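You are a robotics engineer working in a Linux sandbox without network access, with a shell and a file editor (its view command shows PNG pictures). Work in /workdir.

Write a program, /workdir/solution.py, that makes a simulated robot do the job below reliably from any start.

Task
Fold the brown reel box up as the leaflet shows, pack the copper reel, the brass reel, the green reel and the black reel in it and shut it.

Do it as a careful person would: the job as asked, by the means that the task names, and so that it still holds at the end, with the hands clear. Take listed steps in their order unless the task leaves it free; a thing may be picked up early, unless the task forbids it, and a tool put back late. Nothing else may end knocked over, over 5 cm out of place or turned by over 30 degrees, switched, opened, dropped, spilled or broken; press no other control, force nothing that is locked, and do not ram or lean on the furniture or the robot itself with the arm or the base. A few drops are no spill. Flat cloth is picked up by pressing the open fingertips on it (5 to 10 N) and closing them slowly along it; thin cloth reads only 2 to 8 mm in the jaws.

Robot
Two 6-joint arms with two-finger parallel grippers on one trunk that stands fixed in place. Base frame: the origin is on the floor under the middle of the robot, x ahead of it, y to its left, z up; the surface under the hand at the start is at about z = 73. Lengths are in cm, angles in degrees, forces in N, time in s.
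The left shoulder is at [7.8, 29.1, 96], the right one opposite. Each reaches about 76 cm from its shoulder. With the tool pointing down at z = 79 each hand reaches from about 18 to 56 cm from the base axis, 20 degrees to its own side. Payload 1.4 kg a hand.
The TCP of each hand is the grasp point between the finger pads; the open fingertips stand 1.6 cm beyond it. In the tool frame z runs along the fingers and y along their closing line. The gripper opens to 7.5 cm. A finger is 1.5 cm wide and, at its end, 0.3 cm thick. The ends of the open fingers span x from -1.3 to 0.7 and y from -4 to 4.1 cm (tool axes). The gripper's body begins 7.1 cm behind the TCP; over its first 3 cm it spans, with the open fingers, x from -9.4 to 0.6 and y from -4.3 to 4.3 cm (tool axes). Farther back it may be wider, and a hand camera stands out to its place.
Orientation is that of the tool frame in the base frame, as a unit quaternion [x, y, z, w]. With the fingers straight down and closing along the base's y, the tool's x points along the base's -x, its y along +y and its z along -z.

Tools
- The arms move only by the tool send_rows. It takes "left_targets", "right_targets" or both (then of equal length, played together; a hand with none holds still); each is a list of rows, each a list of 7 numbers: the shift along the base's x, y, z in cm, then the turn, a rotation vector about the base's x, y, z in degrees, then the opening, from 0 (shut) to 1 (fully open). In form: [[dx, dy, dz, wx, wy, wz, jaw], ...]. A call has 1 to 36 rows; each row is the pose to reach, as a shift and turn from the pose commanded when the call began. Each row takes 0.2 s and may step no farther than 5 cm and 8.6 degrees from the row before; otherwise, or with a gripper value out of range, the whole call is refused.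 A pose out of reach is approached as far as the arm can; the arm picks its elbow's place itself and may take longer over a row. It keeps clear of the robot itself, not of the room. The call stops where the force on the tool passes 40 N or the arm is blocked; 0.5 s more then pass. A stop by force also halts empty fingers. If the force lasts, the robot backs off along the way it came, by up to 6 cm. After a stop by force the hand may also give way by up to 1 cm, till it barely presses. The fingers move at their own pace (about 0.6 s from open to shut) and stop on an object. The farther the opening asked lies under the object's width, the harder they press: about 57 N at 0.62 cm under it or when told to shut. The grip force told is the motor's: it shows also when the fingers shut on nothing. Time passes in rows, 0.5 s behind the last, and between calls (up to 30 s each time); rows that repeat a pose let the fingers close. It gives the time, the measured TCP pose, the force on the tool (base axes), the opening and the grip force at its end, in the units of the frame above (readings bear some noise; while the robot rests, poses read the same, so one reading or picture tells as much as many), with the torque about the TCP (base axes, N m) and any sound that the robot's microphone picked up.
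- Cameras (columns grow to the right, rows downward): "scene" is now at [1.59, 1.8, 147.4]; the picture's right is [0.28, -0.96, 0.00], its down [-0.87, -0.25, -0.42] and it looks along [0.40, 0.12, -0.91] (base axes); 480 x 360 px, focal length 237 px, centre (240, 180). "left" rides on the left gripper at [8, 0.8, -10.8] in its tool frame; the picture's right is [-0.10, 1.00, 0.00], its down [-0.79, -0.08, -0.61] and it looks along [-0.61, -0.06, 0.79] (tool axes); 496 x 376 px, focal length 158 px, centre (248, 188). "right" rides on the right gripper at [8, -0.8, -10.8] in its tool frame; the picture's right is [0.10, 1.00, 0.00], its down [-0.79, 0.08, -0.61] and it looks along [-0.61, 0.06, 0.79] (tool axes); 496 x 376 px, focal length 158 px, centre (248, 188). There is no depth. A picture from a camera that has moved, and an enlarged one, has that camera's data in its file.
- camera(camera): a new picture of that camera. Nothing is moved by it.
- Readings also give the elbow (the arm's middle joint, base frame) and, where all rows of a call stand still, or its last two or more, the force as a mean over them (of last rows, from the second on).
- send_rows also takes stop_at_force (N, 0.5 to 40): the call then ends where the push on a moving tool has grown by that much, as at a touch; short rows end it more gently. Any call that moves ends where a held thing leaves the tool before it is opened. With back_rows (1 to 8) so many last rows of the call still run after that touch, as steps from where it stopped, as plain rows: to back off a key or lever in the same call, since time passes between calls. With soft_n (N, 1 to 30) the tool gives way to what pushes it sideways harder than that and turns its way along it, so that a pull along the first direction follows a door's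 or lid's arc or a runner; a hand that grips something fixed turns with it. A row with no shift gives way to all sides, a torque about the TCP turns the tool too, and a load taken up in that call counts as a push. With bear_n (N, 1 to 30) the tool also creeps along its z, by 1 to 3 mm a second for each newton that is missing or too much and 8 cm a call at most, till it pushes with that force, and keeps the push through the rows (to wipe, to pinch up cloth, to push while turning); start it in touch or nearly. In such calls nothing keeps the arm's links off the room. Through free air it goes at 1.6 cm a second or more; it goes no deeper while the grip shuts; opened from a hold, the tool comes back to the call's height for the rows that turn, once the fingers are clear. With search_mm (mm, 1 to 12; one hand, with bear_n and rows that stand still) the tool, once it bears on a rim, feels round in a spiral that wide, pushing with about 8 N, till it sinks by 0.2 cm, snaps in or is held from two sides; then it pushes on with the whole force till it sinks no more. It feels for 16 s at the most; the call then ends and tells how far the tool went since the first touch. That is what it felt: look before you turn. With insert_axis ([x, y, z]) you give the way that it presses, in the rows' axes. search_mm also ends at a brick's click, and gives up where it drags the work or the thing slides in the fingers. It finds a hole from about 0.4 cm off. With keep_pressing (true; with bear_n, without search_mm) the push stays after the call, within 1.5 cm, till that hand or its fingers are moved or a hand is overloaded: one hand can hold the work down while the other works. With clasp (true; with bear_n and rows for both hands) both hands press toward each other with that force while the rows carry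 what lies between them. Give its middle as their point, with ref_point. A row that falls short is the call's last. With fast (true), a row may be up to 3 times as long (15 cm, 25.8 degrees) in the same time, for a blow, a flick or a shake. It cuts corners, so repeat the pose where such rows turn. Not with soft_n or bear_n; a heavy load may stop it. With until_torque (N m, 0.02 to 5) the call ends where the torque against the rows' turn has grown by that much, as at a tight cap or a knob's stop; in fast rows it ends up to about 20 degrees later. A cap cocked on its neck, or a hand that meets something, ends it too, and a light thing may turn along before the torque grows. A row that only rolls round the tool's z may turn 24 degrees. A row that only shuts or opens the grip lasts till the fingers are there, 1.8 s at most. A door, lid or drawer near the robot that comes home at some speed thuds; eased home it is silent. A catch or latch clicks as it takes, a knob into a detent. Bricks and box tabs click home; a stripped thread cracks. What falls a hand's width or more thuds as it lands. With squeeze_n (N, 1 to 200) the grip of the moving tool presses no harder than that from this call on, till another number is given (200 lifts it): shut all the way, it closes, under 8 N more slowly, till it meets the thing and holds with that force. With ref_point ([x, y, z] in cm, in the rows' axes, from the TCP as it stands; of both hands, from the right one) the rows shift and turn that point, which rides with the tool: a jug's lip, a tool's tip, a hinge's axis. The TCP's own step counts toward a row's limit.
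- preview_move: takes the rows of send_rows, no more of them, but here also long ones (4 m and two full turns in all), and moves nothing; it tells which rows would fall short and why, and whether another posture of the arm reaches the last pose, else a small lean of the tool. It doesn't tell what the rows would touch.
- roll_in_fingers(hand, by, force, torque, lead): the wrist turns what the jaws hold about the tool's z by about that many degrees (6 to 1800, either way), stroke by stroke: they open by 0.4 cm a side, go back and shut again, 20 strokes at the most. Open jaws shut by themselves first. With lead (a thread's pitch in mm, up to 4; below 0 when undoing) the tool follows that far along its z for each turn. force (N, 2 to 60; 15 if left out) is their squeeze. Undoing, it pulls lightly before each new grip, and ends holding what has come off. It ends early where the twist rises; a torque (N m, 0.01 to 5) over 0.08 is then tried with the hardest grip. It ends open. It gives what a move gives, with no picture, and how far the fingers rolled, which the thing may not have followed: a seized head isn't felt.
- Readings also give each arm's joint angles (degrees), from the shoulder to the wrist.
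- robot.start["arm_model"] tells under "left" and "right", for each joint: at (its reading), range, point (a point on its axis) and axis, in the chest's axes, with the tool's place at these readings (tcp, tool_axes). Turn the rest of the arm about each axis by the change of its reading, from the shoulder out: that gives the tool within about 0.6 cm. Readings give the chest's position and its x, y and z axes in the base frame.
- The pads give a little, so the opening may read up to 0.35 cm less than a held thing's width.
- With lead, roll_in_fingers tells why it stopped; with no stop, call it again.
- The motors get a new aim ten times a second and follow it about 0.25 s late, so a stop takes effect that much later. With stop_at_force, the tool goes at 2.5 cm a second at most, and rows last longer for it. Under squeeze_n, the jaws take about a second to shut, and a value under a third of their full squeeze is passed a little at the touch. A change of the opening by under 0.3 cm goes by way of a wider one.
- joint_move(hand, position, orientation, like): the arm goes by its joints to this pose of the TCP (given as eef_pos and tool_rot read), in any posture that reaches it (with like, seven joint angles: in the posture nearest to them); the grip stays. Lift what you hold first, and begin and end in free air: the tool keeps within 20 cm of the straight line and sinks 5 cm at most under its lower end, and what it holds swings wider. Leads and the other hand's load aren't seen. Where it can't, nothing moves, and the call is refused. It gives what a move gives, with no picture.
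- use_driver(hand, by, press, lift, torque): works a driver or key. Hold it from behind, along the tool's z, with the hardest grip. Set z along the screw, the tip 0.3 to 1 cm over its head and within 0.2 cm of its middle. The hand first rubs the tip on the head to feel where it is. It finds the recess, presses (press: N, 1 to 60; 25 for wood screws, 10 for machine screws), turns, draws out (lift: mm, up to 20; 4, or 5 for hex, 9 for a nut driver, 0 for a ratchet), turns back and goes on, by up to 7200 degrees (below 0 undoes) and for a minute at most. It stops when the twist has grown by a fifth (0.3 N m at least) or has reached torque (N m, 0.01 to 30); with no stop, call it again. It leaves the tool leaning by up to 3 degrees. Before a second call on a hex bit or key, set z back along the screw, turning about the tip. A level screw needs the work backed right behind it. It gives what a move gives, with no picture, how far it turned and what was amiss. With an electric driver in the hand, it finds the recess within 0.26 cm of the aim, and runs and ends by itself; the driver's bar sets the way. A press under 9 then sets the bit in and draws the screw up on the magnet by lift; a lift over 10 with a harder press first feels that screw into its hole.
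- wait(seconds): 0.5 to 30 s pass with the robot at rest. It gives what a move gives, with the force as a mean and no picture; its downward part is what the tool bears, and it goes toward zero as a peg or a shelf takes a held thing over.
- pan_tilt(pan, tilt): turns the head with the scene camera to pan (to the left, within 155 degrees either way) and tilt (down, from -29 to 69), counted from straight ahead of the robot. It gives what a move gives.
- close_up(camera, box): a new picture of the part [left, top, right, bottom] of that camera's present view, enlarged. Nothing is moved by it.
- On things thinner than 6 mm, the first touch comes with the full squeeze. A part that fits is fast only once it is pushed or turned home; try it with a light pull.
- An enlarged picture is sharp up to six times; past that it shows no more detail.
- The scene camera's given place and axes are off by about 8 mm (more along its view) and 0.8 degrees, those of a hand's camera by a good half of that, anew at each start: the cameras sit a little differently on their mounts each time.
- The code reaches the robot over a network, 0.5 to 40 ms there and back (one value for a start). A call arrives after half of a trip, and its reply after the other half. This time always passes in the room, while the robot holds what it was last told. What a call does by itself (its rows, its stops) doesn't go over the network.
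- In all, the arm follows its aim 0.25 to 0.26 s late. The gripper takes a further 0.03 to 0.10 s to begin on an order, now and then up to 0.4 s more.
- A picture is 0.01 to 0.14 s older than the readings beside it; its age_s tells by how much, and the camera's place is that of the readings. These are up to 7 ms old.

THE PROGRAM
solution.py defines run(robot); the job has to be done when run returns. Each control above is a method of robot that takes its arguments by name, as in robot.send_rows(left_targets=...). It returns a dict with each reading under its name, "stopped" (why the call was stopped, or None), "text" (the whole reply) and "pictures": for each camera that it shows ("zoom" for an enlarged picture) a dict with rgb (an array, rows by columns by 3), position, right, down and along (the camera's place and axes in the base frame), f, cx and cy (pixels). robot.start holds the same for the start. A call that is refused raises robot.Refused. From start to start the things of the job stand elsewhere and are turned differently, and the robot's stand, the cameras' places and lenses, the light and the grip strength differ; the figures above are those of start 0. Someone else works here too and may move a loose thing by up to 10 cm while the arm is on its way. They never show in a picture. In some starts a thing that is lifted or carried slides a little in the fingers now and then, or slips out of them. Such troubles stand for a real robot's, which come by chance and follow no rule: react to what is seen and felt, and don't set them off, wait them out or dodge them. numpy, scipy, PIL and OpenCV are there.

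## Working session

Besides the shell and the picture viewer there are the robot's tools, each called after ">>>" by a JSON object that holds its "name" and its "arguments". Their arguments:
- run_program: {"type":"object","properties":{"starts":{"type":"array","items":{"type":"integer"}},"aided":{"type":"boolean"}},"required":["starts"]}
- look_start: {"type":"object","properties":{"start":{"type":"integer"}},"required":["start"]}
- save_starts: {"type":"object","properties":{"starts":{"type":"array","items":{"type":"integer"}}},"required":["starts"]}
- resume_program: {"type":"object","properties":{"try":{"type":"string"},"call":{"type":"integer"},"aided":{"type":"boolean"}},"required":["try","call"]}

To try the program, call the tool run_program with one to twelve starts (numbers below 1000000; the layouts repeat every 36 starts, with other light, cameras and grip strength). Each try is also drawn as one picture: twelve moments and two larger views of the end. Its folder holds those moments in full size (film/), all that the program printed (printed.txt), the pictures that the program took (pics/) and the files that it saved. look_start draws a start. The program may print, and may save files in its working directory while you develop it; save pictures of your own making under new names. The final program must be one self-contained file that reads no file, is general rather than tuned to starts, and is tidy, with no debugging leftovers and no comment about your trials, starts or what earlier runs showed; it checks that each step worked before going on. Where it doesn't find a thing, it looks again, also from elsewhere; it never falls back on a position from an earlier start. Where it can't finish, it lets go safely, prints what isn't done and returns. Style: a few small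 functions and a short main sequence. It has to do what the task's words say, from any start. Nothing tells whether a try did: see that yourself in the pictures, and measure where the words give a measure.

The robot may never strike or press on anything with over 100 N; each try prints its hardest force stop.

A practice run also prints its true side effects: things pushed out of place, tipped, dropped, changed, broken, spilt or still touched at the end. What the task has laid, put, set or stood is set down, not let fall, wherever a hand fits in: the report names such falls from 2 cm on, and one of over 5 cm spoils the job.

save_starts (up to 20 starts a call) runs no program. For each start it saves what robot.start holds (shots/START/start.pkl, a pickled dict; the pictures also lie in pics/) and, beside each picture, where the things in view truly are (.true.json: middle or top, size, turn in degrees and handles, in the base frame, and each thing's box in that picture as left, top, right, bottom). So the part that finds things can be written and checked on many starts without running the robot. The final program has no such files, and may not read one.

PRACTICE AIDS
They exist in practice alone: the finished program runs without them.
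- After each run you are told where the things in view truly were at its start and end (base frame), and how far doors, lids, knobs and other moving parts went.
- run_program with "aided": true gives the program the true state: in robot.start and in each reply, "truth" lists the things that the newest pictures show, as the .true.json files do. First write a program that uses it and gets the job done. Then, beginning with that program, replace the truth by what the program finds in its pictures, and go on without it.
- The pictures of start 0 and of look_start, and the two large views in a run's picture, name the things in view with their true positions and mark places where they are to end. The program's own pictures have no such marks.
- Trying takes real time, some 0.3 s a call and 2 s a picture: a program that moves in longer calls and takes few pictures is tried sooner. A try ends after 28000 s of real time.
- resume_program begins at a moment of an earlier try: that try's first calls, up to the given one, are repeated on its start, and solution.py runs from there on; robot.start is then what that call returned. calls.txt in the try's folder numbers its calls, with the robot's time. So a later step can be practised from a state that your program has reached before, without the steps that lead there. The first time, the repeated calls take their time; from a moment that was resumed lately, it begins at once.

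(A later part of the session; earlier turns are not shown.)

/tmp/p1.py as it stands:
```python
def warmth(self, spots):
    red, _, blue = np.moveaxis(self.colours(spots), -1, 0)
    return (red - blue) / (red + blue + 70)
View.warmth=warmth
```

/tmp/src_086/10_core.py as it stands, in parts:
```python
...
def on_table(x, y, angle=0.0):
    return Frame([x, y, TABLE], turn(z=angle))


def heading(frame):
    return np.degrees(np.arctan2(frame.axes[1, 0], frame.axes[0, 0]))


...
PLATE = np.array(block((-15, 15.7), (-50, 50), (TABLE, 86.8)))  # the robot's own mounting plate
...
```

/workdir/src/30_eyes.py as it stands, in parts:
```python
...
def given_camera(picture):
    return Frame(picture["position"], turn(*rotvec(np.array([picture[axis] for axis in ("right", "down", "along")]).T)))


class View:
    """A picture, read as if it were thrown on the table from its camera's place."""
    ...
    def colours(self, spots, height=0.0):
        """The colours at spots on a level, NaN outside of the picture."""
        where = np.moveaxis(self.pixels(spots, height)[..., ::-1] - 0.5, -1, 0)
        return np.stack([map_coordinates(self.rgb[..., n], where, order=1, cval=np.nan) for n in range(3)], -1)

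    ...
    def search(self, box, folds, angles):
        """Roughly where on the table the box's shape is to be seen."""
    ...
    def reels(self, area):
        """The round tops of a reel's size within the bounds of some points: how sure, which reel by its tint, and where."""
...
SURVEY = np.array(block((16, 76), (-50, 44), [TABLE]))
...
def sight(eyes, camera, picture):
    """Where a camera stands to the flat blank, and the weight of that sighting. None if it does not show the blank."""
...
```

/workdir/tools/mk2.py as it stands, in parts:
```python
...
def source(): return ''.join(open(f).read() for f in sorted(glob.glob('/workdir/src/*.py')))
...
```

View /workdir/pics/m.png

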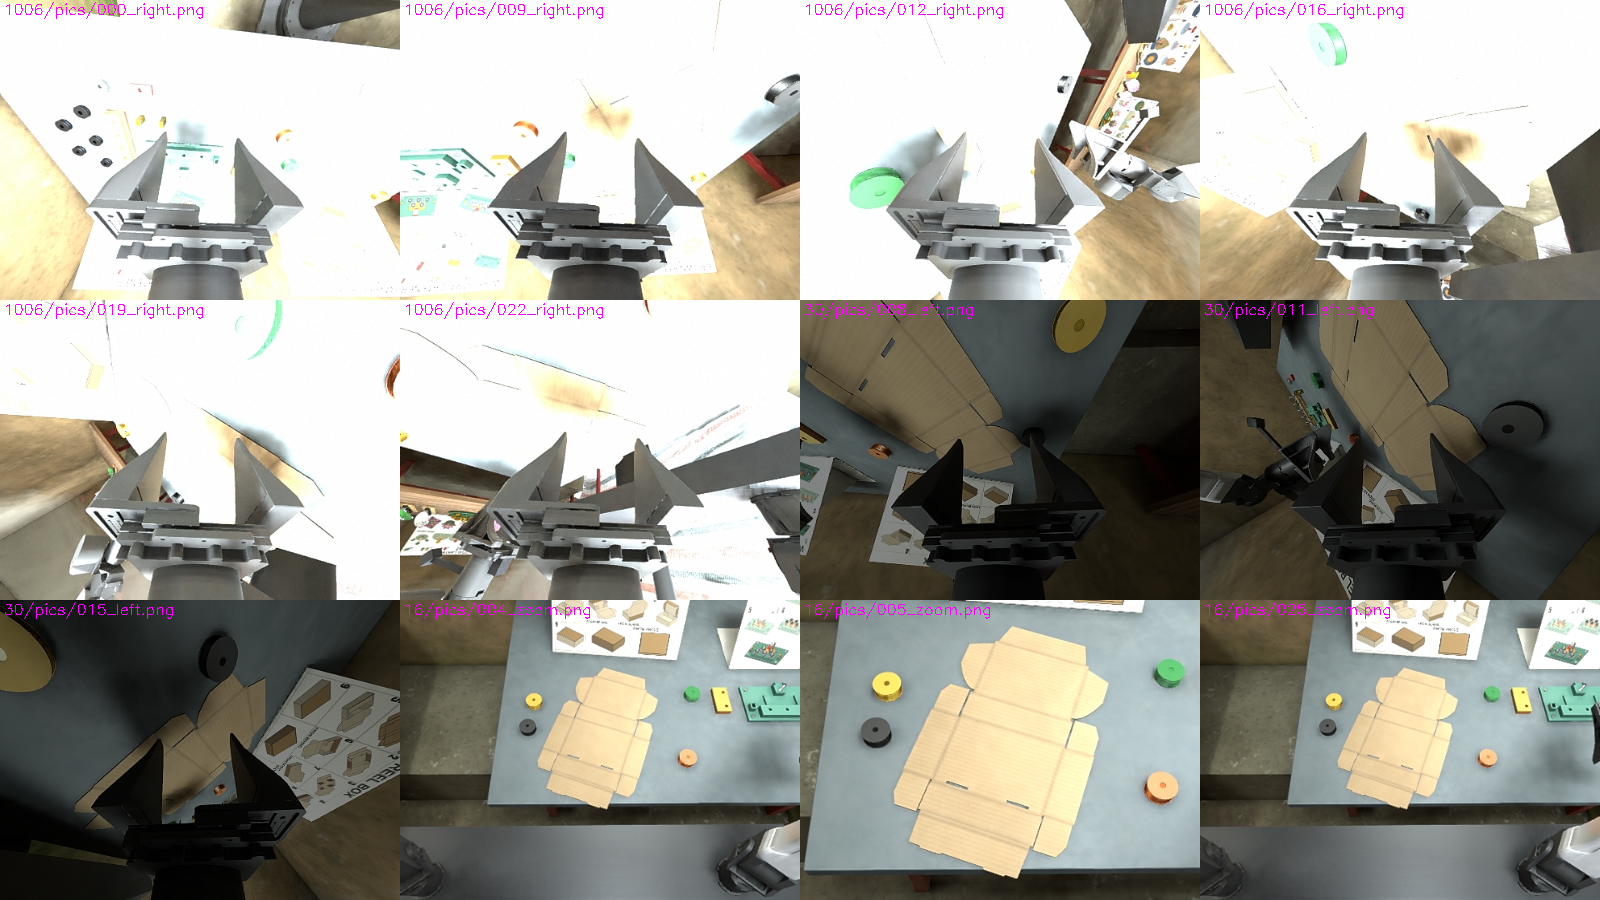

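```bash
cd /workdir && cp -r src /tmp/src_092 && python3 - <<'E'
import json,glob,numpy as np
P=[]
for d in glob.glob('shots/*'):
    for c in('scene','left','right'):
        t=json.load(open(d+f'/pics/000_{c}.true.json'))
        t=t if isinstance(t,list) else t.get('things',t)
        for o in t:
            if o['name']=='brown reel box': P.append(o['middle'][:2]+[o.get('turn',o.get('turned',0))]);last=o
print(last,np.min(P,0),np.max(P,0))
E
cat > loc/q3.py <<'E'
import sys,json,glob,os;sys.path.insert(0,'/workdir/tools');import mk2
exec(mk2.source());np.set_printoptions(precision=2,suppress=True,linewidth=200)
def load(f): p=json.load(open(f[:-3]+'json'));p['rgb']=cv2.imread(f)[...,::-1];return p
_fit=View.fit
def fit(s,*a): r=_fit(s,*a);fit.r=r;return r
View.fit=fit
class E:
    def view(s,c,p): return View(p,given_camera(p),[PLATE])
e=E()
for n in('004','005','006','007'):
    p=load(f'/workdir/runs/093_start405/pics/{n}_zoom.png');v=e.view(0,p)
    b=v.search(on_table(40,0),{},range(0,360,8));e.box=on_table(43.2,2.5,25);sight(e,'scene',p)
    print(n,b.origin,heading(b),fit.r[0],fit.r[2])
    print('   ',[(round(m,1),n,s) for m,n,s in v.reels(SURVEY)])
    print('   ',v.colours(np.array([[32.5,-25],[33.9,28.5],[52.4,-16.3],[69.5,24.8]]),2).round().tolist())
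    print('   ',v.colours(np.array([[43,2],[35,-10],[60,10],[35,-20],[45,25],[60,-10]])).round().tolist())
E
python3 loc/q3.py
```

```text
004 [56. 43. 73.] 0.0 [ 0.78 -0.33 -1.54  0.31 -0.79  0.59] 0.46236559139784944
    [(np.float64(0.4), 'brass', array([ 20. , -50.8])), (np.float64(1.4), 'black', array([ 31.2, -26.6])), (np.float64(1.0), 'black', array([33., 27.])), (np.float64(3.1), 'green', array([ 51., -18.])), (np.float64(4.3), 'black', array([68.2, 22.6]))]
    [[254.0, 253.0, 214.0], [254.0, 254.0, 168.0], [178.0, 249.0, 182.0], [172.0, 180.0, 168.0]]
    [[255.0, 255.0, 248.0], [255.0, 255.0, 250.0], [255.0, 255.0, 226.0], [254.0, 254.0, 254.0], [236.0, 249.0, 235.0], [253.0, 254.0, 252.0]]
005 [43.5  3.  73. ] 24.000000000000004 [ 0.48 -0.83 -1.32  0.45 -0.89  0.89] 0.6861313868613139
    [(np.float64(2.3), 'brass', array([33., 27.])), (np.float64(4.9), 'green', array([ 51., -18.])), (np.float64(5.3), 'black', array([68.2, 22.6]))]
    [[nan, nan, nan], [254.0, 255.0, 151.0], [162.0, 249.0, 166.0], [168.0, 177.0, 167.0]]
    [[254.0, 254.0, 235.0], [254.0, 254.0, 238.0], [255.0, 255.0, 213.0], [254.0, 254.0, 254.0], [226.0, 239.0, 225.0], [241.0, 253.0, 240.0]]
006 [42.5  2.5 73. ] 24.000000000000004 [ 0.56 -0.97 -1.11  0.48 -0.79  0.96] 0.8503649635036497
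    [(np.float64(1.6), 'black', array([ 31.2, -26.6])), (np.float64(1.2), 'brass', array([33. , 26.8])), (np.float64(5.0), 'green', array([ 51., -18.])), (np.float64(4.3), 'black', array([68.2, 22.6]))]
    [[255.0, 254.0, 182.0], [254.0, 254.0, 140.0], [155.0, 248.0, 158.0], [167.0, 174.0, 164.0]]
    [[254.0, 254.0, 224.0], [255.0, 255.0, 227.0], [255.0, 255.0, 204.0], [252.0, 255.0, 252.0], [214.0, 228.0, 213.0], [229.0, 243.0, 229.0]]
007 [42.5  2.5 73. ] 24.000000000000004 [ 0.57 -0.96 -0.95  0.49 -0.71  0.92] 0.795
    [(np.float64(5.2), 'green', array([ 51., -18.]))]
    [[nan, nan, nan], [nan, nan, nan], [151.0, 251.0, 154.0], [nan, nan, nan]]
    [[254.0, 254.0, 223.0], [255.0, 255.0, 226.0], [nan, nan, nan], [252.0, 255.0, 252.0], [214.0, 227.0, 213.0], [nan, nan, nan]]Traceback (most recent call last):
  File "<stdin>", line 8, in <module>
KeyError: 'middle'
```

```bash
cd /workdir && python3 - <<'E'
import json,glob,numpy as np
t=json.load(open('shots/1000/pics/000_scene.true.json'));print(str(t)[:400])
E
PYTHONPATH=tools python3 - <<'E'
from ed import *
import inspect,ed as m;print(inspect.getsource(m))
E
cat loc/p1.py | head -30; cat loc/p5.py | head -40
```

```text
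{'time_s': 0.0, 'things': [{'name': 'brown reel box', 'centre': [32.2, -4.1, 73.1], 'size': [18.3, 13.3, 0.3], 'yaw': -56.0, 'tilt': 0, 'foot_top_z': [73.0, 73.3], 'box': [197, 160, 261, 219]}, {'name': 'copper reel', 'centre': [26.0, -33.2, 74.0], 'size': [4.8, 4.8, 2.0], 'yaw': 6.0, 'tilt': 0, 'foot_top_z': [73.0, 75.0], 'box': [308, 179, 324, 194]}, {'name': 'brown reel box inside', 'top': [32.
def ed(f,*pairs):
    f='/workdir/'+f;s=open(f).read()
    for a,b in zip(pairs[::2],pairs[1::2]):
        assert a in s,('missing',a);s=s.replace(a,b)
    open(f,'w').write(s)
def fn(f,name,text):
    """replace (or append) a top-level def/class"""
    import re
    f='/workdir/'+f;s=open(f).read();m=re.search(r'^(def|class) %s\b.*?(?=^\S|\Z)'%name,s,re.S|re.M);text=text.strip('\n')+'\n' if text else ''
    s=s[:m.start()]+text+('\n\n' if m.end()<len(s) and text else '')+s[m.end():] if m else s.rstrip('\n')+'\n\n\n'+text
    open(f,'w').write(s)
def method(f,name,text):
    """replace a method"""
    import re
    f='/workdir/'+f;s=open(f).read();m=re.search(r'^    def %s\b.*?\n(?=\n+ {0,4}\S|\Z)'%name,s,re.S|re.M);assert m,name
    open(f,'w').write(s[:m.start()]+text.strip('\n')+'\n'+s[m.end():])

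import glob,re,numpy as np
P={"co": (-2.1, -4.2), "br": (2.6, 4.2), "gr": (2.6, -1.2), "bl": (-2.1, 1.1)}
E={k:[] for k in P}
for f in sorted(glob.glob('/workdir/runs/09[1-9]*/log.txt')):
    L=open(f).read().split('\n');i=[n for n,l in enumerate(L) if l.startswith('== 15')]
    if not i: continue
    L=L[:i[0]];r=[l for l in L if l.startswith('   reels')][-1];s=[l for l in L if l.startswith('   see')][-1]
    if ' err ' in s:
        b=[m for l in L for m in re.findall(r'box\(([-\d.]+),([-\d.]+),[-\d.]+;([-\d.]+)',l)][-1];a='T'
    else: b=re.findall(r' at ([-\d.]+),([-\d.]+),([-\d.]+)',s)[0];a='-'
    x,y,t=map(float,b);t=np.radians(t);R=np.array([[np.cos(t),np.sin(t)],[-np.sin(t),np.cos(t)]]);o=''
    for n,px,py in re.findall(r'(\w\w)\(([-\d.]+),([-\d.]+),',r):
        e=R@[float(px)-x,float(py)-y]-P[n];E[n].append(e);o+=' %s %5.1f %5.1f'%(n,*e)
    print(f[14:-8].ljust(16),a,o)
for k,v in E.items(): print(k,np.mean(v,0).round(2),np.std(v,0).round(2))
exec(open('/workdir/loc/looks.py').read())
d=[d for d in looks('091_start375') if d['tag']=='hold_front'][-1]
E=d['E'];v=d['view'];print(E.box.origin,heading(E.box),E.folds)
s,b,f=E.match(v,v.search(E.box,E.folds,range(-48,49,8)),{});print(s,b.origin)
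sol=box_solids(b,f);mix,n=v.rim(sol);spots=mix@v.shadow(np.vstack(sol));sc=np.linalg.norm(v.pixels(spots+.1*n)-v.pixels(spots),axis=1)[:,None]*10
e,fo=v.edges(spots,n/sc,3);K=5;im=cv2.resize(v.rgb[...,::-1].astype('u1'),None,fx=K,fy=K,interpolation=cv2.INTER_CUBIC)
for p,k in zip(v.pixels(spots),fo&(abs(e)<1.5)): cv2.circle(im,tuple((p*K).astype(int).tolist()),2,(0,255,0) if k else (0,0,255),-1)
cv2.imwrite('/workdir/pics/m.png',im[350:1250,650:1400])
```

```bash
cd /workdir && python3 - <<'E'
import json,glob,numpy as np
P=[];Q=[]
for d in glob.glob('shots/*'):
    for c in('scene','left','right'):
        for o in json.load(open(d+f'/pics/000_{c}.true.json'))['things']:
            if o['name']=='brown reel box': P.append(o['centre'][:2]+[o['yaw']+90])
            if o['name'].endswith(' reel'): Q.append(o['centre'][:2])
print(np.min(P,0),np.max(P,0),np.min(Q,0),np.max(Q,0))
E
cat loc/looks.py; sed -n '/^== 5/,$p' runs/092_start425/log.txt | cut -c1-170 | head -90
```

```text
[ 28.3 -16.9 -27. ] [ 46.5  13.1 160. ] [ 19.8 -41.5] [69.5 33.5]
# library for replaying saved locate views: looks(run_glob) -> list ; redo(d) -> (E, shares) ; draw ; sheet
import sys,glob,pickle;sys.path.insert(0,'/workdir/tools');import mk2
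exec(mk2.source());np.set_printoptions(precision=2,suppress=True,linewidth=200)
def looks(pat):
    for r in sorted(glob.glob('/workdir/runs/'+pat+'/looks.pkl')):
        f=open(r,'rb')
        while True:
            try: d=pickle.load(f)
            except EOFError: break
            v=object.__new__(View);vars(v).update(d['view']);v.rgb=v.rgb.astype('f4');v.camera=Frame(*v.camera);d['view']=v;d['run']=r.split('/')[-2]
            E=object.__new__(Eyes);E.box=Frame(*d['box']);E.folds=dict(d['folds']);E.look=lambda *a,v=v:v;d['E']=E
            b=d['T'].get('brown reel box');d['true']=b and on_table(*b['centre'][:2],b['yaw']+90);yield d
def draw(v,solids,k=2,crop=True):
    im=cv2.resize(v.rgb.clip(0,255).astype('u1'),None,fx=k,fy=k);mix,n=v.rim(solids);sp=mix@v.shadow(np.vstack(solids))
    sc=np.linalg.norm(v.pixels(sp+.1*n)-v.pixels(sp),axis=1)[:,None]*10;e,f=v.edges(sp,n/sc,3)
    for p,a,b in zip(v.pixels(sp),e,f): cv2.circle(im,tuple((p*k).astype(int).tolist()),2,(0,255,0) if b and abs(a)<1.5 else (255,255,0) if b else (255,0,0),-1)
    return im
def sheet(ims,cols,w,L=()):
    ims=[cv2.resize(i,(w,w*3//4),interpolation=cv2.INTER_AREA) for i in ims]
    for i,l in zip(ims,L): cv2.putText(i,l,(4,14),0,.45,(255,255,0),1)
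    ims+=[ims[0]*0]*(-len(ims)%cols);cv2.imwrite('/workdir/pics/m.png',np.vstack([np.hstack(ims[i:i+cols]) for i in range(0,len(ims),cols)])[...,::-1])
== 5 (call 125) 
   see place_box [1.] at 33.3,-5.3,-0.4 LS=82/nan RS=82/nan
#127 tip_tray t=248 |l F2 w0.21/60 |r F2 w0.00 
#128 tip_tray t=250 |l F7 w0.21/60 
   see fold_front [0.98 0.52 0.52] at 33.3,-5.0,-0.3 BW=45/nan LS=82/nan RS=82/nan tip=44
#130 lift_front t=252 |r F3 w0.00 
#131 lift_front t=256 |l e-0.5,0.0,-0.2 F12 w0.21/60 |r e0.6,0.1,0.2 F1 w0.00 
   see fold_front [0.83 0.63 0.67] at 33.8,-5.5,2.0 FW=77/nan BW=16/nan LS=83/nan
#133 roll_front t=260 |r e0.8,-0.0,1.2 F25 w1.56/49 
#134 roll_front t=262 |l F5 w0.20/60 
#135 roll_front t=264 |l e0.3,-0.5,0.4 F2 w2.51 
#137 withdraw t=267 |l F3 w7.47 
== 6 (call 137) 
#138 hold_front t=268 |r e0.4,0.3,1.1 F18 w0.85/30 
   see hold_front [0.75] at 34.7,-4.0,-0.5 BW=17/nan
#140 lock_front t=269 |r e0.4,0.4,1.2 F16 w0.85/29 
   see lock_front [0.77] at 34.7,-4.0,-0.5 BW=17/nan
#142 lock_front t=272 |l e-0.4,0.6,0.1 F19 w0.00 
#143 lock_front t=273 |l e-0.7,0.9,-0.3 F29 w0.00 
#144 lock_front t=275 |r e0.6,0.4,1.3 F1 w1.24 
#145 lock_front(w) t=278 
#146 lock_front t=279 |l e-0.4,0.6,0.1 F14 w0.00 
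#147 lock_front t=280 |r e0.5,0.4,1.3 F2 w0.85/60 
#148 lock_front t=281 |l F2 w0.00 
#149 hold_front t=282 |r e0.4,0.4,1.1 F19 w0.85/60 
   see hold_front [0.76] at 34.8,-4.0,-0.8 BW=15/nan
#151 lock_front t=283 |r e0.4,0.4,1.1 F15 w0.89/12 
   see lock_front [0.74] at 34.8,-3.9,-0.8 BW=15/nan
#153 lock_front t=285 |l e-0.2,0.5,0.0 F18 w0.00 
#154 lock_front t=286 |l e-0.4,0.7,-0.3 F27 w0.00 >>heard: click, click 
#155 lock_front t=289 |r e0.5,0.4,1.1 F0 w1.21 
#156 lock_front(w) t=292 
#157 lock_front t=293 |l e-0.2,0.4,-0.1 F12 w0.00 
#158 lock_front t=294 |r e0.5,0.4,1.1 F1 w0.86/60 
#159 lock_front t=295 |l F1 w0.00 
== 7 (call 159) 
#160 hold_front t=296 |r e2.3,0.9,1.1 F10 w0.86/60 
   see hold_front [0.68 0.73] at 34.3,-3.6,-1.0 BW=25/nan
#163 raise_back t=301 |l e-0.8,0.0,-0.2 F3 w0.00 
#164 raise_back(w) t=304 
#165 raise_back t=306 |l F4 w0.00 
   see raise_back [0.54 0.51 0.64 0.63] at 34.7,-3.4,-0.7 BW=54/nan
#168 grip_panel t=311 |l F8 w0.20/60 
#169 fold_flap t=313 |l e-0.5,-0.1,-0.4 F3 w0.20/60 
#170 fold_flap t=315 |l e0.0,0.3,-0.7 F1 w5.02 
== 8 (call 170) 
#171 hold_front t=316 |r e2.0,1.0,1.1 F10 w0.86/60 
   see hold_front [0.87] at 33.7,-3.5,-1.3 BW=26/nan FL=53/nan
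#173 grip_panel t=321 |l e-0.1,-0.4,0.4 F1 w0.23/60 
#174 fold_wing t=324 |l e0.3,-0.6,0.8 F4 w0.20/59 
#175 fold_wing t=326 |l e-0.8,1.5,0.0 F13 w2.99 
#176 fold_wing(w) t=329 
#177 fold_wing t=332 |l F3 w7.48 
   see fold_wing [0.98 0.99 0.79] at 33.5,-3.7,-3.5 BW=10/nan FL=58/nan LW=90/nan
== 9 (call 178) 
#179 withdraw t=334 |r F2 w2.84 
#181 withdraw t=340 |l F2 w7.48 |r F2 w7.46 
   see hold_front [1.] at 32.0,-4.5,-0.4 BW=2/nan FL=59/nan
#183 hold_front t=344 |l F4 w0.85/60 
#184 hold_front t=345 |l F3 w0.85/60 
   see hold_front [0.99] at 31.5,-4.4,0.5 BW=2/nan FL=58/nan
#186 grip_panel t=349 |r F1 w0.00 
!!! MISSED fold the right wing the panel is not in the jaws
#187 withdraw t=350 |l F2 w2.83 
#189 withdraw t=355 |l F2 w7.50 
#190 withdraw t=358 |r F1 w7.49 
#191 withdraw t=360 |l F2 w7.50 
#192 withdraw t=361 |r F1 w7.49 
#193 withdraw t=362 |l F2 w7.50 |r F2 w7.49 
   see hold_front [1.] at 31.4,-4.3,0.5 BW=-0/nan FL=59/nan
#195 hold_front t=368 |l e-0.4,0.3,-0.2 F2 w0.85/60 
#196 hold_front t=368 |l e-0.2,0.4,-0.2 F4 w0.85/60 
   see hold_front [1.] at 31.2,-4.3,0.2 BW=-1/nan FL=58/nan
#198 grip_panel t=372 |r F3 w0.00 
!!! MISSED fold the right wing the panel is not in the jaws
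#199 withdraw t=373 |l F2 w2.86 
#201 withdraw t=378 |l F2 w7.43 
#202 withdraw t=381 |r F2 w7.49 
#203 withdraw t=382 |l F2 w7.43 
#204 withdraw t=384 |r F0 w7.49 
#205 withdraw t=385 |l F1 w7.43 |r F1 w7.49 
   see hold_front [1.] at 31.2,-4.3,0.1 BW=-1/nan FL=58/nan
#207 hold_front t=390 |l F3 w0.85/60 
#208 hold_front t=391 |l F5 w0.85/60 
   see hold_front [1.] at 31.2,-4.4,0.1 BW=-0/nan FL=59/nan
#210 grip_panel t=394 |r F2 w0.00 
!!! MISSED fold the right wing the panel is not in the jaws
#211 withdraw t=396 |l F2 w2.86 
#213 withdraw t=401 |l F2 w7.52 
#214 withdraw t=404 |r F2 w7.48 
```

```bash
cd /workdir && grep -n "reels" runs/092_start425/log.txt | tail -1; ls runs/092_start425/pics | grep -E '^1[5-9].*png' | tr '\n' ' '; ls runs/092_start425/film; for r in runs/09[12]_start*; do echo $r $(grep -A1 '^== 7' $r/log.txt | tail -1 | cut -d'|' -f2) $(grep roll_front $r/log.txt | head -1 | cut -d'|' -f2)  $(grep -A2 '^== 7' $r/log.txt | tail -1 | cut -c18-); done; cat src/10_core.py
```

```text
35:   reels co(21.6,-32.8,) br(49.6,19.8,) gr(42.0,-32.6,) bl(36.4,16.8,)
155_zoom.png 158_zoom.png 162_zoom.png 169_zoom.png 171_zoom.png 181_zoom.png 183_zoom.png 193_zoom.png 194_zoom.png 199_zoom.png 00_0s.png
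01_27s.png
02_46s.png
03_76s.png
04_99s.png
05_121s.png
06_155s.png
07_185s.png
08_230s.png
09_289s.png
10_339s.png
11_407s.png
runs/091_start361 r e0.4,-0.0,0.0 F3 w0.87/56 r e-0.1,-0.6,-0.0 F10 w0.83/56 [0.97] at 31.9,-3.8,0.2 BW=19/nan
runs/091_start365 r e0.5,-0.1,0.2 F4 w0.87/59 r e0.0,-0.4,0.1 F10 w0.86/59 [0.99] at 32.0,-3.9,-1.2 BW=19/nan
runs/091_start371 r e0.5,-0.3,0.0 F3 w0.86/53 r e0.1,-0.8,-0.0 F9 w0.83/52 [0.99] at 32.0,0.2,-0.4 BW=18/nan
runs/091_start374 r F2 w0.86/53 r e-0.1,-0.7,-0.0 F10 w0.86/53 [0.99] at 31.7,-2.0,-0.4 BW=16/nan
runs/091_start375 r F3 w0.85/57 r e0.0,-1.1,-0.2 F8 w0.84/45 [0.8] at 31.8,4.8,0.1 BW=17/nan
runs/091_start376 r F1 w0.84/59 r e-0.0,-0.6,-0.1 F9 w0.83/58 [1.] at 31.4,-4.0,-0.1 BW=17/nan
runs/091_start377 r e0.4,0.0,0.2 F5 w0.87/50 r e0.2,-0.7,0.0 F7 w0.86/50 [0.99] at 31.8,3.5,-0.3 BW=19/nan
runs/091_start378 r F2 w0.84/53 r e0.1,-0.4,-0.0 F8 w0.85/53 [0.99] at 31.7,-4.5,-1.4 BW=14/nan
runs/091_start379 r e0.4,-0.2,0.0 F3 w0.88/55 r e0.5,-0.6,0.1 F9 w0.84/46 [0.96] at 31.7,0.5,0.5 BW=20/nan
runs/091_start381 r e-0.1,-0.4,-0.2 F2 w0.85/59 r F10 w0.88/59 [0.97] at 31.3,-4.6,-1.2 BW=16/nan
runs/091_start389 r F2 w0.83/60 r e-0.1,-0.6,0.0 F9 w0.83/60 [1.] at 31.5,-3.5,0.2 BW=16/nan
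runs/091_start394 r e0.4,-0.2,-0.0 F4 w0.83/60 r e0.2,-0.5,-0.2 F6 w0.84/59 [0.98] at 31.8,-0.7,-0.0 BW=17/nan
runs/092_start398 r e1.1,0.1,0.4 F4 w0.84/59 r e0.1,-0.4,0.2 F11 w0.85/47 [0.99] at 32.7,-4.1,-0.5 BW=23/nan
runs/092_start400 r e1.2,0.6,0.8 F3 w0.88/56 r e1.7,0.2,2.2 F24 w2.36/45 [0.96] at 32.8,5.9,-0.9 BW=18/nan
runs/092_start401 r e0.8,-0.1,0.1 F4 w0.87/59 r F10 w0.85/58 [0.99] at 32.1,-4.5,-0.9 BW=20/nan
runs/092_start405
runs/092_start406 r F2 w0.85/54 r e0.0,-0.4,0.1 F8 w0.87/54 [0.96] at 31.7,-4.3,0.1 BW=18/nan
runs/092_start408 r F3 w0.86/53 r e0.2,-0.8,-0.1 F5 w0.83/53 [1.] at 31.5,4.5,0.1 BW=18/nan
runs/092_start411 r F2 w0.86/57 r e0.1,-0.9,-0.2 F6 w0.86/57 [0.99] at 31.7,4.3,-0.2 BW=8/nan
runs/092_start412 r F3 w0.86/59 r e0.0,-0.5,0.0 F12 w0.83/58 [0.99] at 31.5,-4.1,-1.2 BW=17/nan
runs/092_start414 r F1 w0.87/53 r e0.2,-0.4,0.0 F9 w0.85/52 [0.99] at 31.4,-4.7,-0.4 BW=15/nan
runs/092_start417 r e0.4,-0.3,0.2 F2 w0.84/59 r e0.0,-0.6,0.1 F9 w0.84/51 [0.99] at 31.8,-4.5,-1.0 BW=19/nan
runs/092_start425 r e2.3,0.9,1.1 F10 w0.86/60 r e0.8,-0.0,1.2 F25 w1.56/49 [0.68 0.73] at 34.3,-3.6,-1.0 BW=25/nan
runs/092_start437 r e0.7,0.2,0.1 F3 w0.86/59 r F7 w0.85/59 [0.98] at 32.0,-4.4,-0.8 BW=18/nan
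"""Folds the reel box from its flat blank, packs the four reels and shuts the lid.

Lengths are in cm, angles in degrees, forces in N. The box frame lies on the table under the middle
of the box's floor: u points to the lid, v to the left, z up. A hand is LEFT (+1) or RIGHT (-1).
"""
from contextlib import suppress
from functools import partial

import cv2
import numpy as np
from scipy.ndimage import map_coordinates
from scipy.spatial import ConvexHull
from scipy.spatial.transform import Rotation

LEFT, RIGHT = 1, -1
HANDS = {LEFT: "left", RIGHT: "right"}
TABLE = 73.0


class Missed(Exception):
    """A step did not work."""


def require(condition, trouble):
    if not condition:
        raise Missed(trouble)


# ---------------------------------------------------------------- geometry

def sin(angle):
    return np.sin(np.radians(angle))


def cos(angle):
    return np.cos(np.radians(angle))


def turn(x=0.0, y=0.0, z=0.0):
    return cv2.Rodrigues(np.radians([x, y, z], dtype=float))[0]


def rotvec(matrix):
    return Rotation.from_matrix(matrix).as_rotvec(degrees=True)


def tool(yaw=0.0, ahead=0.0, left=0.0):
    """The tool pointing down, turned by yaw, its top leaning ahead and to the left."""
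    return turn(-left, ahead) @ turn(z=yaw) @ np.diag([-1.0, 1.0, -1.0])


class Frame:
    """A place and a turn in the robot's base frame."""

    def __init__(self, origin, axes=np.eye(3)):
        self.origin, self.axes = np.array(origin, float), axes

    def __matmul__(self, inner):
        return Frame(self.point(inner.origin), self.axes @ inner.axes)

    def inverse(self):
        return Frame(self.local([0, 0, 0]), self.axes.T)

    def point(self, local):
        return self.origin + np.asarray(local, float) @ self.axes.T

    def local(self, point):
        return (np.asarray(point, float) - self.origin) @ self.axes

    def hinged(self, pivot, rotation):
        return Frame(self.point(pivot - rotation @ pivot), self.axes @ rotation)

    def key(self, tip, axes=tool(), gap=0.0, finger=0, push=(0, 0, 0), pace=4.5):
        """A waypoint for the tip of one finger (+1 or -1 along the tool's y, 0 for between both).

        push is the force that it exerts there, pace the way per row that leads there.
        """
        axes = self.axes @ axes
        top = -axes[:, 2]
        lean = top[:2] * np.degrees(np.arccos(min(top[2], 1.0))) / max(np.hypot(*top[:2]), 1e-9)
        closing = turn(lean[1], -lean[0]) @ axes[:, 1]
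        yaw = np.degrees(np.arctan2(-closing[0], closing[1]))
        return np.r_[self.point(tip), yaw, lean, gap, finger, self.axes @ push, pace]


def on_table(x, y, angle=0.0):
    return Frame([x, y, TABLE], turn(z=angle))


def heading(frame):
    return np.degrees(np.arctan2(frame.axes[1, 0], frame.axes[0, 0]))


def distance(shapes, points):
    """How far points, flat or in space, lie outside of all the convex shapes; below 0 inside one."""
    faces = (ConvexHull(np.asarray(shape)[:, :points.shape[-1]]).equations for shape in shapes)
    return np.min([(points @ face[:, :-1].T + face[:, -1]).max(-1) for face in faces], axis=0)


def block(xs, ys, zs):
    return [(x, y, z) for x in xs for y in ys for z in zs]


WORLD = on_table(0, 0)
TIP, TURN, GAP, FINGER, PUSH, PACE = slice(0, 3), slice(3, 6), 6, 7, slice(8, 11), 11


# ---------------------------------------------------------------- the arms

JOINTS = [0, 1, 3, 4, 5, 6]
STIFFNESS = np.array([80, 80, 80, 10, 10, 10.0])              # N m per radian
FRICTION_LAG = np.radians([0.36, 0.8, 0.56, 0.4, 0.72, 0.4])
SAG = np.radians([0, 0.4, 2.9, 7, 4, 0])                      # per metre of the hand's lever
LEAST_ELBOW_BEND = np.radians(25)
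HAND_CENTRE = np.array([-4.0, 0.0, -11.0])
FINGER_SHAPE = np.array(block((-0.8, 0.5), (0, 0.2), [1.6]) + block((-9.4, 0.5), (0, 2.8), [-5.5]))
HAND_PARTS = [block((-9.4, 0.7), (-6.5, 6.5), (-5.5, -9)), block((-8.5, -0.5), (-4, 4), (-9, -24)),
              block((7, 10.5), (-1.8, 1.8), (-9.8, -12.8)) + [(-1, 0, -11)]]
PLATE = np.array(block((-15, 15.7), (-50, 50), (TABLE, 86.8)))  # the robot's own mounting plate


class Arm:
    """One soft arm: its kinematics, and the command that brings it to a waypoint."""

    def __init__(self, name, start):
        model, chest = start["arm_model"][name], np.array(start["chest position"])
        self.name = name
        self.zero = np.radians(model["at"])[JOINTS]
        self.limits, self.offsets = np.radians(model["range"])[JOINTS].T, np.zeros(6)
        self.limits[0, 2] = LEAST_ELBOW_BEND
        self.points = np.array(model["point"])[JOINTS] + chest
        self.axes = np.array(model["axis"])[JOINTS]
        self.tcp = Frame(model["tcp"] + chest, turn(*rotvec(np.array(model["tool_axes"]).T)))
        self.home = self.solve(Frame([42, self.points[0, 1], 80], tool()), self.joints(start))
        self.calibrate(np.zeros(6), np.zeros(3))
        self.restart(start, start[name + "_gripper_width"])

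    def joints(self, reading):
        return np.radians(reading[self.name + "_joint angles"])[JOINTS]

    def restart(self, reading, gap):
        """Takes the measured pose as the commanded one."""
        self.command = Frame(reading[self.name + "_eef_pos"],
                             Rotation.from_quat(reading[self.name + "_tool_rot"]).as_matrix())
        self.q, self.drag = self.joints(reading), np.zeros(6)
        true = self.true_pose(self.q)
        self.key = Frame(true.point([-0.15, 0, 1.6])).key([0, 0, 0], true.axes, gap)

    def chain(self, q):
        """The tool's frame, and the axis and place of each joint."""
        link, axes, points = Frame([0, 0, 0]), [], []
        for axis, point, angle in zip(self.axes, self.points, np.degrees(q - self.zero)):
            axes.append(link.axes @ axis)
            points.append(link.point(point))
            link = link.hinged(point, turn(*axis * angle))
        return link @ self.tcp, axes, points

    def forward(self, q):
        """The tool's frame and its Jacobian (metres)."""
        pose, axes, points = self.chain(q)
        return pose, np.vstack([np.cross(axes, pose.origin - points).T / 100, np.transpose(axes)])

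    def solve(self, goal, q):
        """The joint angles for a pose. Where a joint is at its end, the tool's turn gives way and its place is kept."""
        low, high = self.limits + self.offsets + [[0.04], [-0.04]]
        for _ in range(30):
            pose, jacobian = self.forward(q)
            miss = np.r_[(goal.origin - pose.origin) / 100, np.radians(rotvec(goal.axes @ pose.axes.T)) / 30]
            jacobian[3:] /= 30
            for _ in range(3):
                step = np.linalg.solve(jacobian.T @ jacobian + 1e-6 * np.eye(6), jacobian.T @ miss)
                jacobian[:, (q <= low) & (step < 0) | (q >= high) & (step > 0)] = 0
            if abs(step).max() < 3e-4:
                break
            q = np.clip(q + step * min(1, 0.4 / abs(step).max()), low, high)
        return q

    def error(self, q):
        """How far the joints truly stand from their readings."""
        pose, jacobian = self.forward(q)
        weight = np.r_[0, 0, -1, np.cross(pose.axes @ HAND_CENTRE, [0, 0, -1]) / 100]
        return self.offsets + SAG * (jacobian.T @ weight)

    def calibrate(self, offsets, shift):
        """Sets the joints' offsets; in front of the shoulder the tool lies only by the shift from its reading."""
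        self.offsets = np.radians(offsets)
        self.shift = shift + self.chain(self.home)[0].origin - self.chain(self.home + self.error(self.home))[0].origin

    def true_pose(self, q):
        return Frame(self.shift) @ self.chain(q + self.error(q))[0]

    def solids(self, reading):
        """Convex shapes round the fingers, the hand and the forearm."""
        q, gap = self.joints(reading), reading[self.name + "_gripper_width"]
        pose, points = self.true_pose(q), self.chain(q)[2] + self.shift
        fingers, cube = [(FINGER_SHAPE + [0, gap / 2, 0]) * [1, side, 1] for side in (1, -1)], block(*[(-4.5, 4.5)] * 3)
        return [*map(pose.point, fingers + HAND_PARTS), *(np.r_[points[n] + cube, points[n + 1] + cube] for n in (2, 3))]

    def aim(self, key):
        """The command under which the fingertip reaches the waypoint and pushes as asked, leaning clear of the plate."""
        axes = tool(*key[TURN])
        for _ in range(6):
            lever = axes @ [-0.15, key[FINGER] * key[GAP] / 2, 1.6]
            q = self.solve(Frame(key[TIP] - lever - self.shift, axes), self.q)
            drag = np.clip(self.drag + (q - self.q) / np.radians(0.4), -1, 1)
            torque = self.forward(q)[1].T @ np.r_[key[PUSH], np.cross(lever, key[PUSH]) / 100]
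            lead = torque / STIFFNESS + FRICTION_LAG * drag - self.error(q)
            command = self.chain(np.clip(q + lead, self.limits[0] + 0.02, self.limits[1] - 0.02))[0]
            clearance = distance([PLATE], command.point(np.vstack(HAND_PARTS))).min()
            if clearance > 0.5:
                break
            axes = turn(y=4 * (0.6 - clearance)) @ axes
        self.q, self.drag = q, drag
        return command

    def reaches(self, pose):
        q = self.solve(pose, self.solve(blend(self.chain(self.home)[0], pose, 0.5), self.home))
        spare = min(*(q - self.limits[0]), *(self.limits[1] - q))
        return np.linalg.norm(self.chain(q)[0].origin - pose.origin) < 0.1 and spare > 0.12

    def rows(self, steps):
        """The commanded poses and openings as rows for the robot."""
        begin, self.command = self.command, steps[-1][0]
        return [np.r_[pose.origin - begin.origin, rotvec(pose.axes @ begin.axes.T), np.clip(gap / 7.5, 0, 1)].tolist()
                for pose, gap in steps]


def rows_between(a, b):
    """How many rows the way from one waypoint to the next takes."""
    way = np.linalg.norm(b[TIP] - a[TIP]) + abs(b[FINGER] * b[GAP] - a[FINGER] * a[GAP]) / 4
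    swing = np.linalg.norm(rotvec(tool(*b[TURN]) @ tool(*a[TURN]).T))
    load = np.linalg.norm(b[PUSH] - a[PUSH])
    return int(np.ceil(max(way / b[PACE], max(swing, abs(b[3] - a[3])) / min(7.5, 4 * b[PACE]), load / 6, 1) - 1e-6))


def pieces(a, b):
    """Into how many rows a step of the command has to be cut."""
    return int(max(np.linalg.norm(b.origin - a.origin) / 4.9, np.linalg.norm(rotvec(b.axes @ a.axes.T)) / 8.5)) + 1


def blend(a, b, share):
    return Frame(a.origin + (b.origin - a.origin) * share, turn(*rotvec(b.axes @ a.axes.T) * share) @ a.axes)


def parked(hand, aside=30):
    return WORLD.key([29, aside * hand, 18], gap=7.5)


class Hands:
    """Moves both arms through waypoints."""

    def __init__(self, robot):
        self.robot, self.reading = robot, robot.start
        self.arms = {hand: Arm(name, robot.start) for hand, name in HANDS.items()}
        self.adrift, self.clicks = set(), 0

    def note(self, reading):
        self.reading = reading
        self.clicks += sum(line.count("click") for line in reading["text"].splitlines() if line.startswith("heard"))

    def grips(self, hand):
        return self.reading[HANDS[hand] + "_finger_force"] > 3

    def width(self, hand):
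        return self.reading[HANDS[hand] + "_gripper_width"]

    def holds(self, hand, thickness):
        return thickness * 0.8 - 0.15 < self.width(hand) < thickness + 0.3

    def tip(self, hand):
        """Where the fingertip of the hand's last waypoint has got to."""
        arm = self.arms[hand]
        return arm.true_pose(arm.joints(self.reading)).point([-0.15, arm.key[FINGER] * self.width(hand) / 2, 1.6])

    def off_track(self, hand):
        """How far the hand is from both its command and its waypoint."""
        arm = self.arms[hand]
        return min(np.linalg.norm([arm.command.origin - self.reading[arm.name + "_eef_pos"], arm.key[TIP] - self.tip(hand)], axis=1))

    def commands(self, paths):
        """Row by row, the commanded pose and opening of each hand."""
        arms = {hand: self.arms[hand] for hand in paths}
        last = {hand: arm.command for hand, arm in arms.items()}
        for index in range(max(map(len, paths.values()))):
            goals = {hand: path[min(index, len(path) - 1)] for hand, path in paths.items()}
            count = max(rows_between(arms[hand].key, goals[hand]) for hand in arms)
            for share in np.arange(1, count + 1) / count:
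                keys = {hand: arm.key + (goals[hand] - arm.key) * share for hand, arm in arms.items()}
                aims = {hand: arm.aim(keys[hand]) for hand, arm in arms.items()}
                cuts = max(pieces(last[hand], aims[hand]) for hand in arms)
                for cut in range(1, cuts + 1):
                    yield {hand: (blend(last[hand], aims[hand], cut / cuts), keys[hand][GAP]) for hand in arms}
                last = aims
            for hand, arm in arms.items():
                arm.key = goals[hand]

    def move_both(self, paths, **options):
        """Plays the waypoints of one or both hands together."""
        steps = list(self.commands(paths))
        for first in range(0, len(steps), 36):
            part = steps[first:first + 36]
            targets = {HANDS[hand] + "_targets": self.arms[hand].rows([step[hand] for step in part]) for hand in paths}
            try:
                self.note(self.robot.send_rows(**targets, **options))
                trouble = self.reading["stopped"] or self.shortfall(paths)
            except self.robot.Refused as refusal:
                trouble = str(refusal)
            if trouble:
                for hand in HANDS:
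                    self.settle(hand)
                raise Missed(trouble)
            for hand in self.adrift & set(paths):
                self.anchor(hand)

    def shortfall(self, moved):
        """The trouble, if a hand has been kept far from its goal."""
        for hand in moved:
            if HANDS[hand] + " hand out of reach" in self.reading["text"]:
                self.adrift.add(hand)
                if self.off_track(hand) > 2.5:
                    return f"the {HANDS[hand]} hand does not get there"

    def move(self, hand, *path, **options):
        return self.move_both({hand: path}, **options)

    def anchor(self, hand):
        """Sets the commanded pose anew, as stops and releases shift it unseen; if that is refused, after the next move."""
        arm = self.arms[hand]
        self.adrift.add(hand)
        with suppress(self.robot.Refused):
            self.note(self.robot.joint_move(
                hand=arm.name, position=arm.command.origin.tolist(), like=self.reading[arm.name + "_joint angles"],
                orientation=Rotation.from_matrix(arm.command.axes).as_quat().tolist()))
            self.adrift.remove(hand)

    def settle(self, hand):
        """Lets the hand rest where it has got to."""
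        arm = self.arms[hand]
        arm.restart(self.reading, 0 if self.grips(hand) else self.width(hand))
        self.anchor(hand)

    def wait(self, seconds):
        self.note(self.robot.wait(seconds=seconds))

    def eased(self, hand, gap=None, back=0.0, rise=0.0):
        """The hand's last waypoint without its push, drawn back along the fingers and raised."""
        key = self.arms[hand].key.copy()
        key[TIP] += np.array([0, 0, rise]) - back * tool(*key[TURN])[:, 2]
        key[PUSH], key[PACE] = 0, 3
        key[GAP] = key[GAP] if gap is None else gap
        return key

    def let_go(self, hand, gap, back):
        """Opens the jaws and draws the hand back along its fingers."""
        self.move(hand, self.eased(hand), *[self.eased(hand, gap)] * 2, self.eased(hand, gap, back), squeeze_n=200)
        self.anchor(hand)

    def withdraw(self, aside=30, which=HANDS):
        """The hands let go, back out and go to their sides."""
        paths = {}
        for hand in which:
            if self.arms[hand].key[GAP] < self.width(hand) - 0.08 and self.grips(hand):
                self.let_go(hand, self.width(hand) + 2, 6)
            way = np.clip(TABLE + 17 - self.arms[hand].key[2], 0, 9) / 2
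            paths[hand] = [self.eased(hand), self.eased(hand, back=way), self.eased(hand, back=way, rise=way), parked(hand, aside)]
        self.move_both(paths, squeeze_n=200)
        for hand in which:
            if self.off_track(hand) > 1.2:
                self.anchor(hand)

    def retreat(self):
        """Withdraws one hand after the other, even if the way out is stopped at first."""
        for hand in [*HANDS] * 2:
            with suppress(Missed):
                self.withdraw(which=[hand])
```

```bash
cd /workdir && python3 - <<'E'
import cv2,numpy as np,glob
L=['runs/092_start425/pics/%s_zoom.png'%n for n in('155','171','181')]+['runs/092_start425/film/09_289s.png']
L[0]=sorted(glob.glob('runs/092_start425/pics/15*.png'))[0]
I=[]
for f in L:
    i=cv2.resize(cv2.imread(f),(720,540),interpolation=cv2.INTER_CUBIC);cv2.putText(i,f[14:],(3,14),0,.5,(255,0,255));I.append(i)
cv2.imwrite('pics/m.png',np.vstack([np.hstack(I[k:k+2]) for k in(0,2)]))
E
sed -n '/^== 5/,/^== 8/p' runs/092_start400/log.txt | cut -c1-130 | grep -v 'lock_front' | head -30; grep -n "reels" runs/092_start400/log.txt | sed -n 3,4p; grep -n "reels" runs/092_start398/log.txt | sed -n 3,4p
```

```text
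== 5 (call 127) 
   see place_box [1.] at 33.3,4.7,-5.7 LS=81/nan RS=82/nan
#129 tip_tray t=255 |l F3 w0.19/55 |r F2 w0.00 
#130 tip_tray t=257 |l e0.7,-0.2,0.0 F4 w0.19/55 
   see fold_front [0.99 0.52 0.5 ] at 34.6,4.6,-6.2 BW=41/nan LS=82/nan RS=82/nan tip=42
#132 lift_front t=260 |r F2 w0.00 
#133 lift_front t=264 |l F13 w0.19/55 |r e0.7,0.1,0.4 F2 w0.00 
   see fold_front [1.   0.77 0.88] at 34.1,4.7,-3.0 FW=77/nan BW=16/nan LS=90/nan
#135 roll_front t=268 |r e1.7,0.2,2.2 F24 w2.36/45 
#136 roll_front t=270 |l e0.4,0.5,-0.3 F4 w0.19/55 
#137 roll_front t=271 |l F3 w2.52 
#139 withdraw t=274 |l F2 w7.46 
== 6 (call 139) 
#140 hold_front t=275 |r e0.4,1.8,2.0 F10 w0.82/47 
   see hold_front [0.98] at 34.4,5.6,0.3 BW=16/nan
== 7 (call 150) 
#151 hold_front t=290 |r e1.2,0.6,0.8 F3 w0.88/56 
   see hold_front [0.96] at 32.8,5.9,-0.9 BW=18/nan
#153 raise_back t=295 |l e-0.4,-0.1,-0.1 F4 w0.00 
#154 raise_back(w) t=297 
#155 raise_back t=299 |l e-0.1,0.4,-0.1 F5 w0.00 
   see raise_back [0.9 0.9] at 32.6,6.0,-0.4 BW=47/nan
#157 grip_panel t=304 |l F2 w0.19/39 
#158 fold_flap t=306 |l F2 w0.18/38 
#159 fold_flap t=308 |l e-0.4,0.3,-0.3 F0 w4.99 
== 8 (call 159) 
14:   reels co(54.4,-13.0,) br(26.4,31.0,) gr(27.4,-22.6,) bl(49.6,31.6,)
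23:   reels co(51.2,-19.2,) br(26.4,31.0,) gr(27.4,-22.6,) bl(49.6,31.6,)
14:   reels co(37.0,-37.4,) br(40.2,14.4,) gr(48.0,-37.2,) bl(29.8,12.8,)
23:   reels co(37.0,-37.4,) br(40.2,14.4,) gr(48.0,-37.2,) bl(59.8,15.0,)
```

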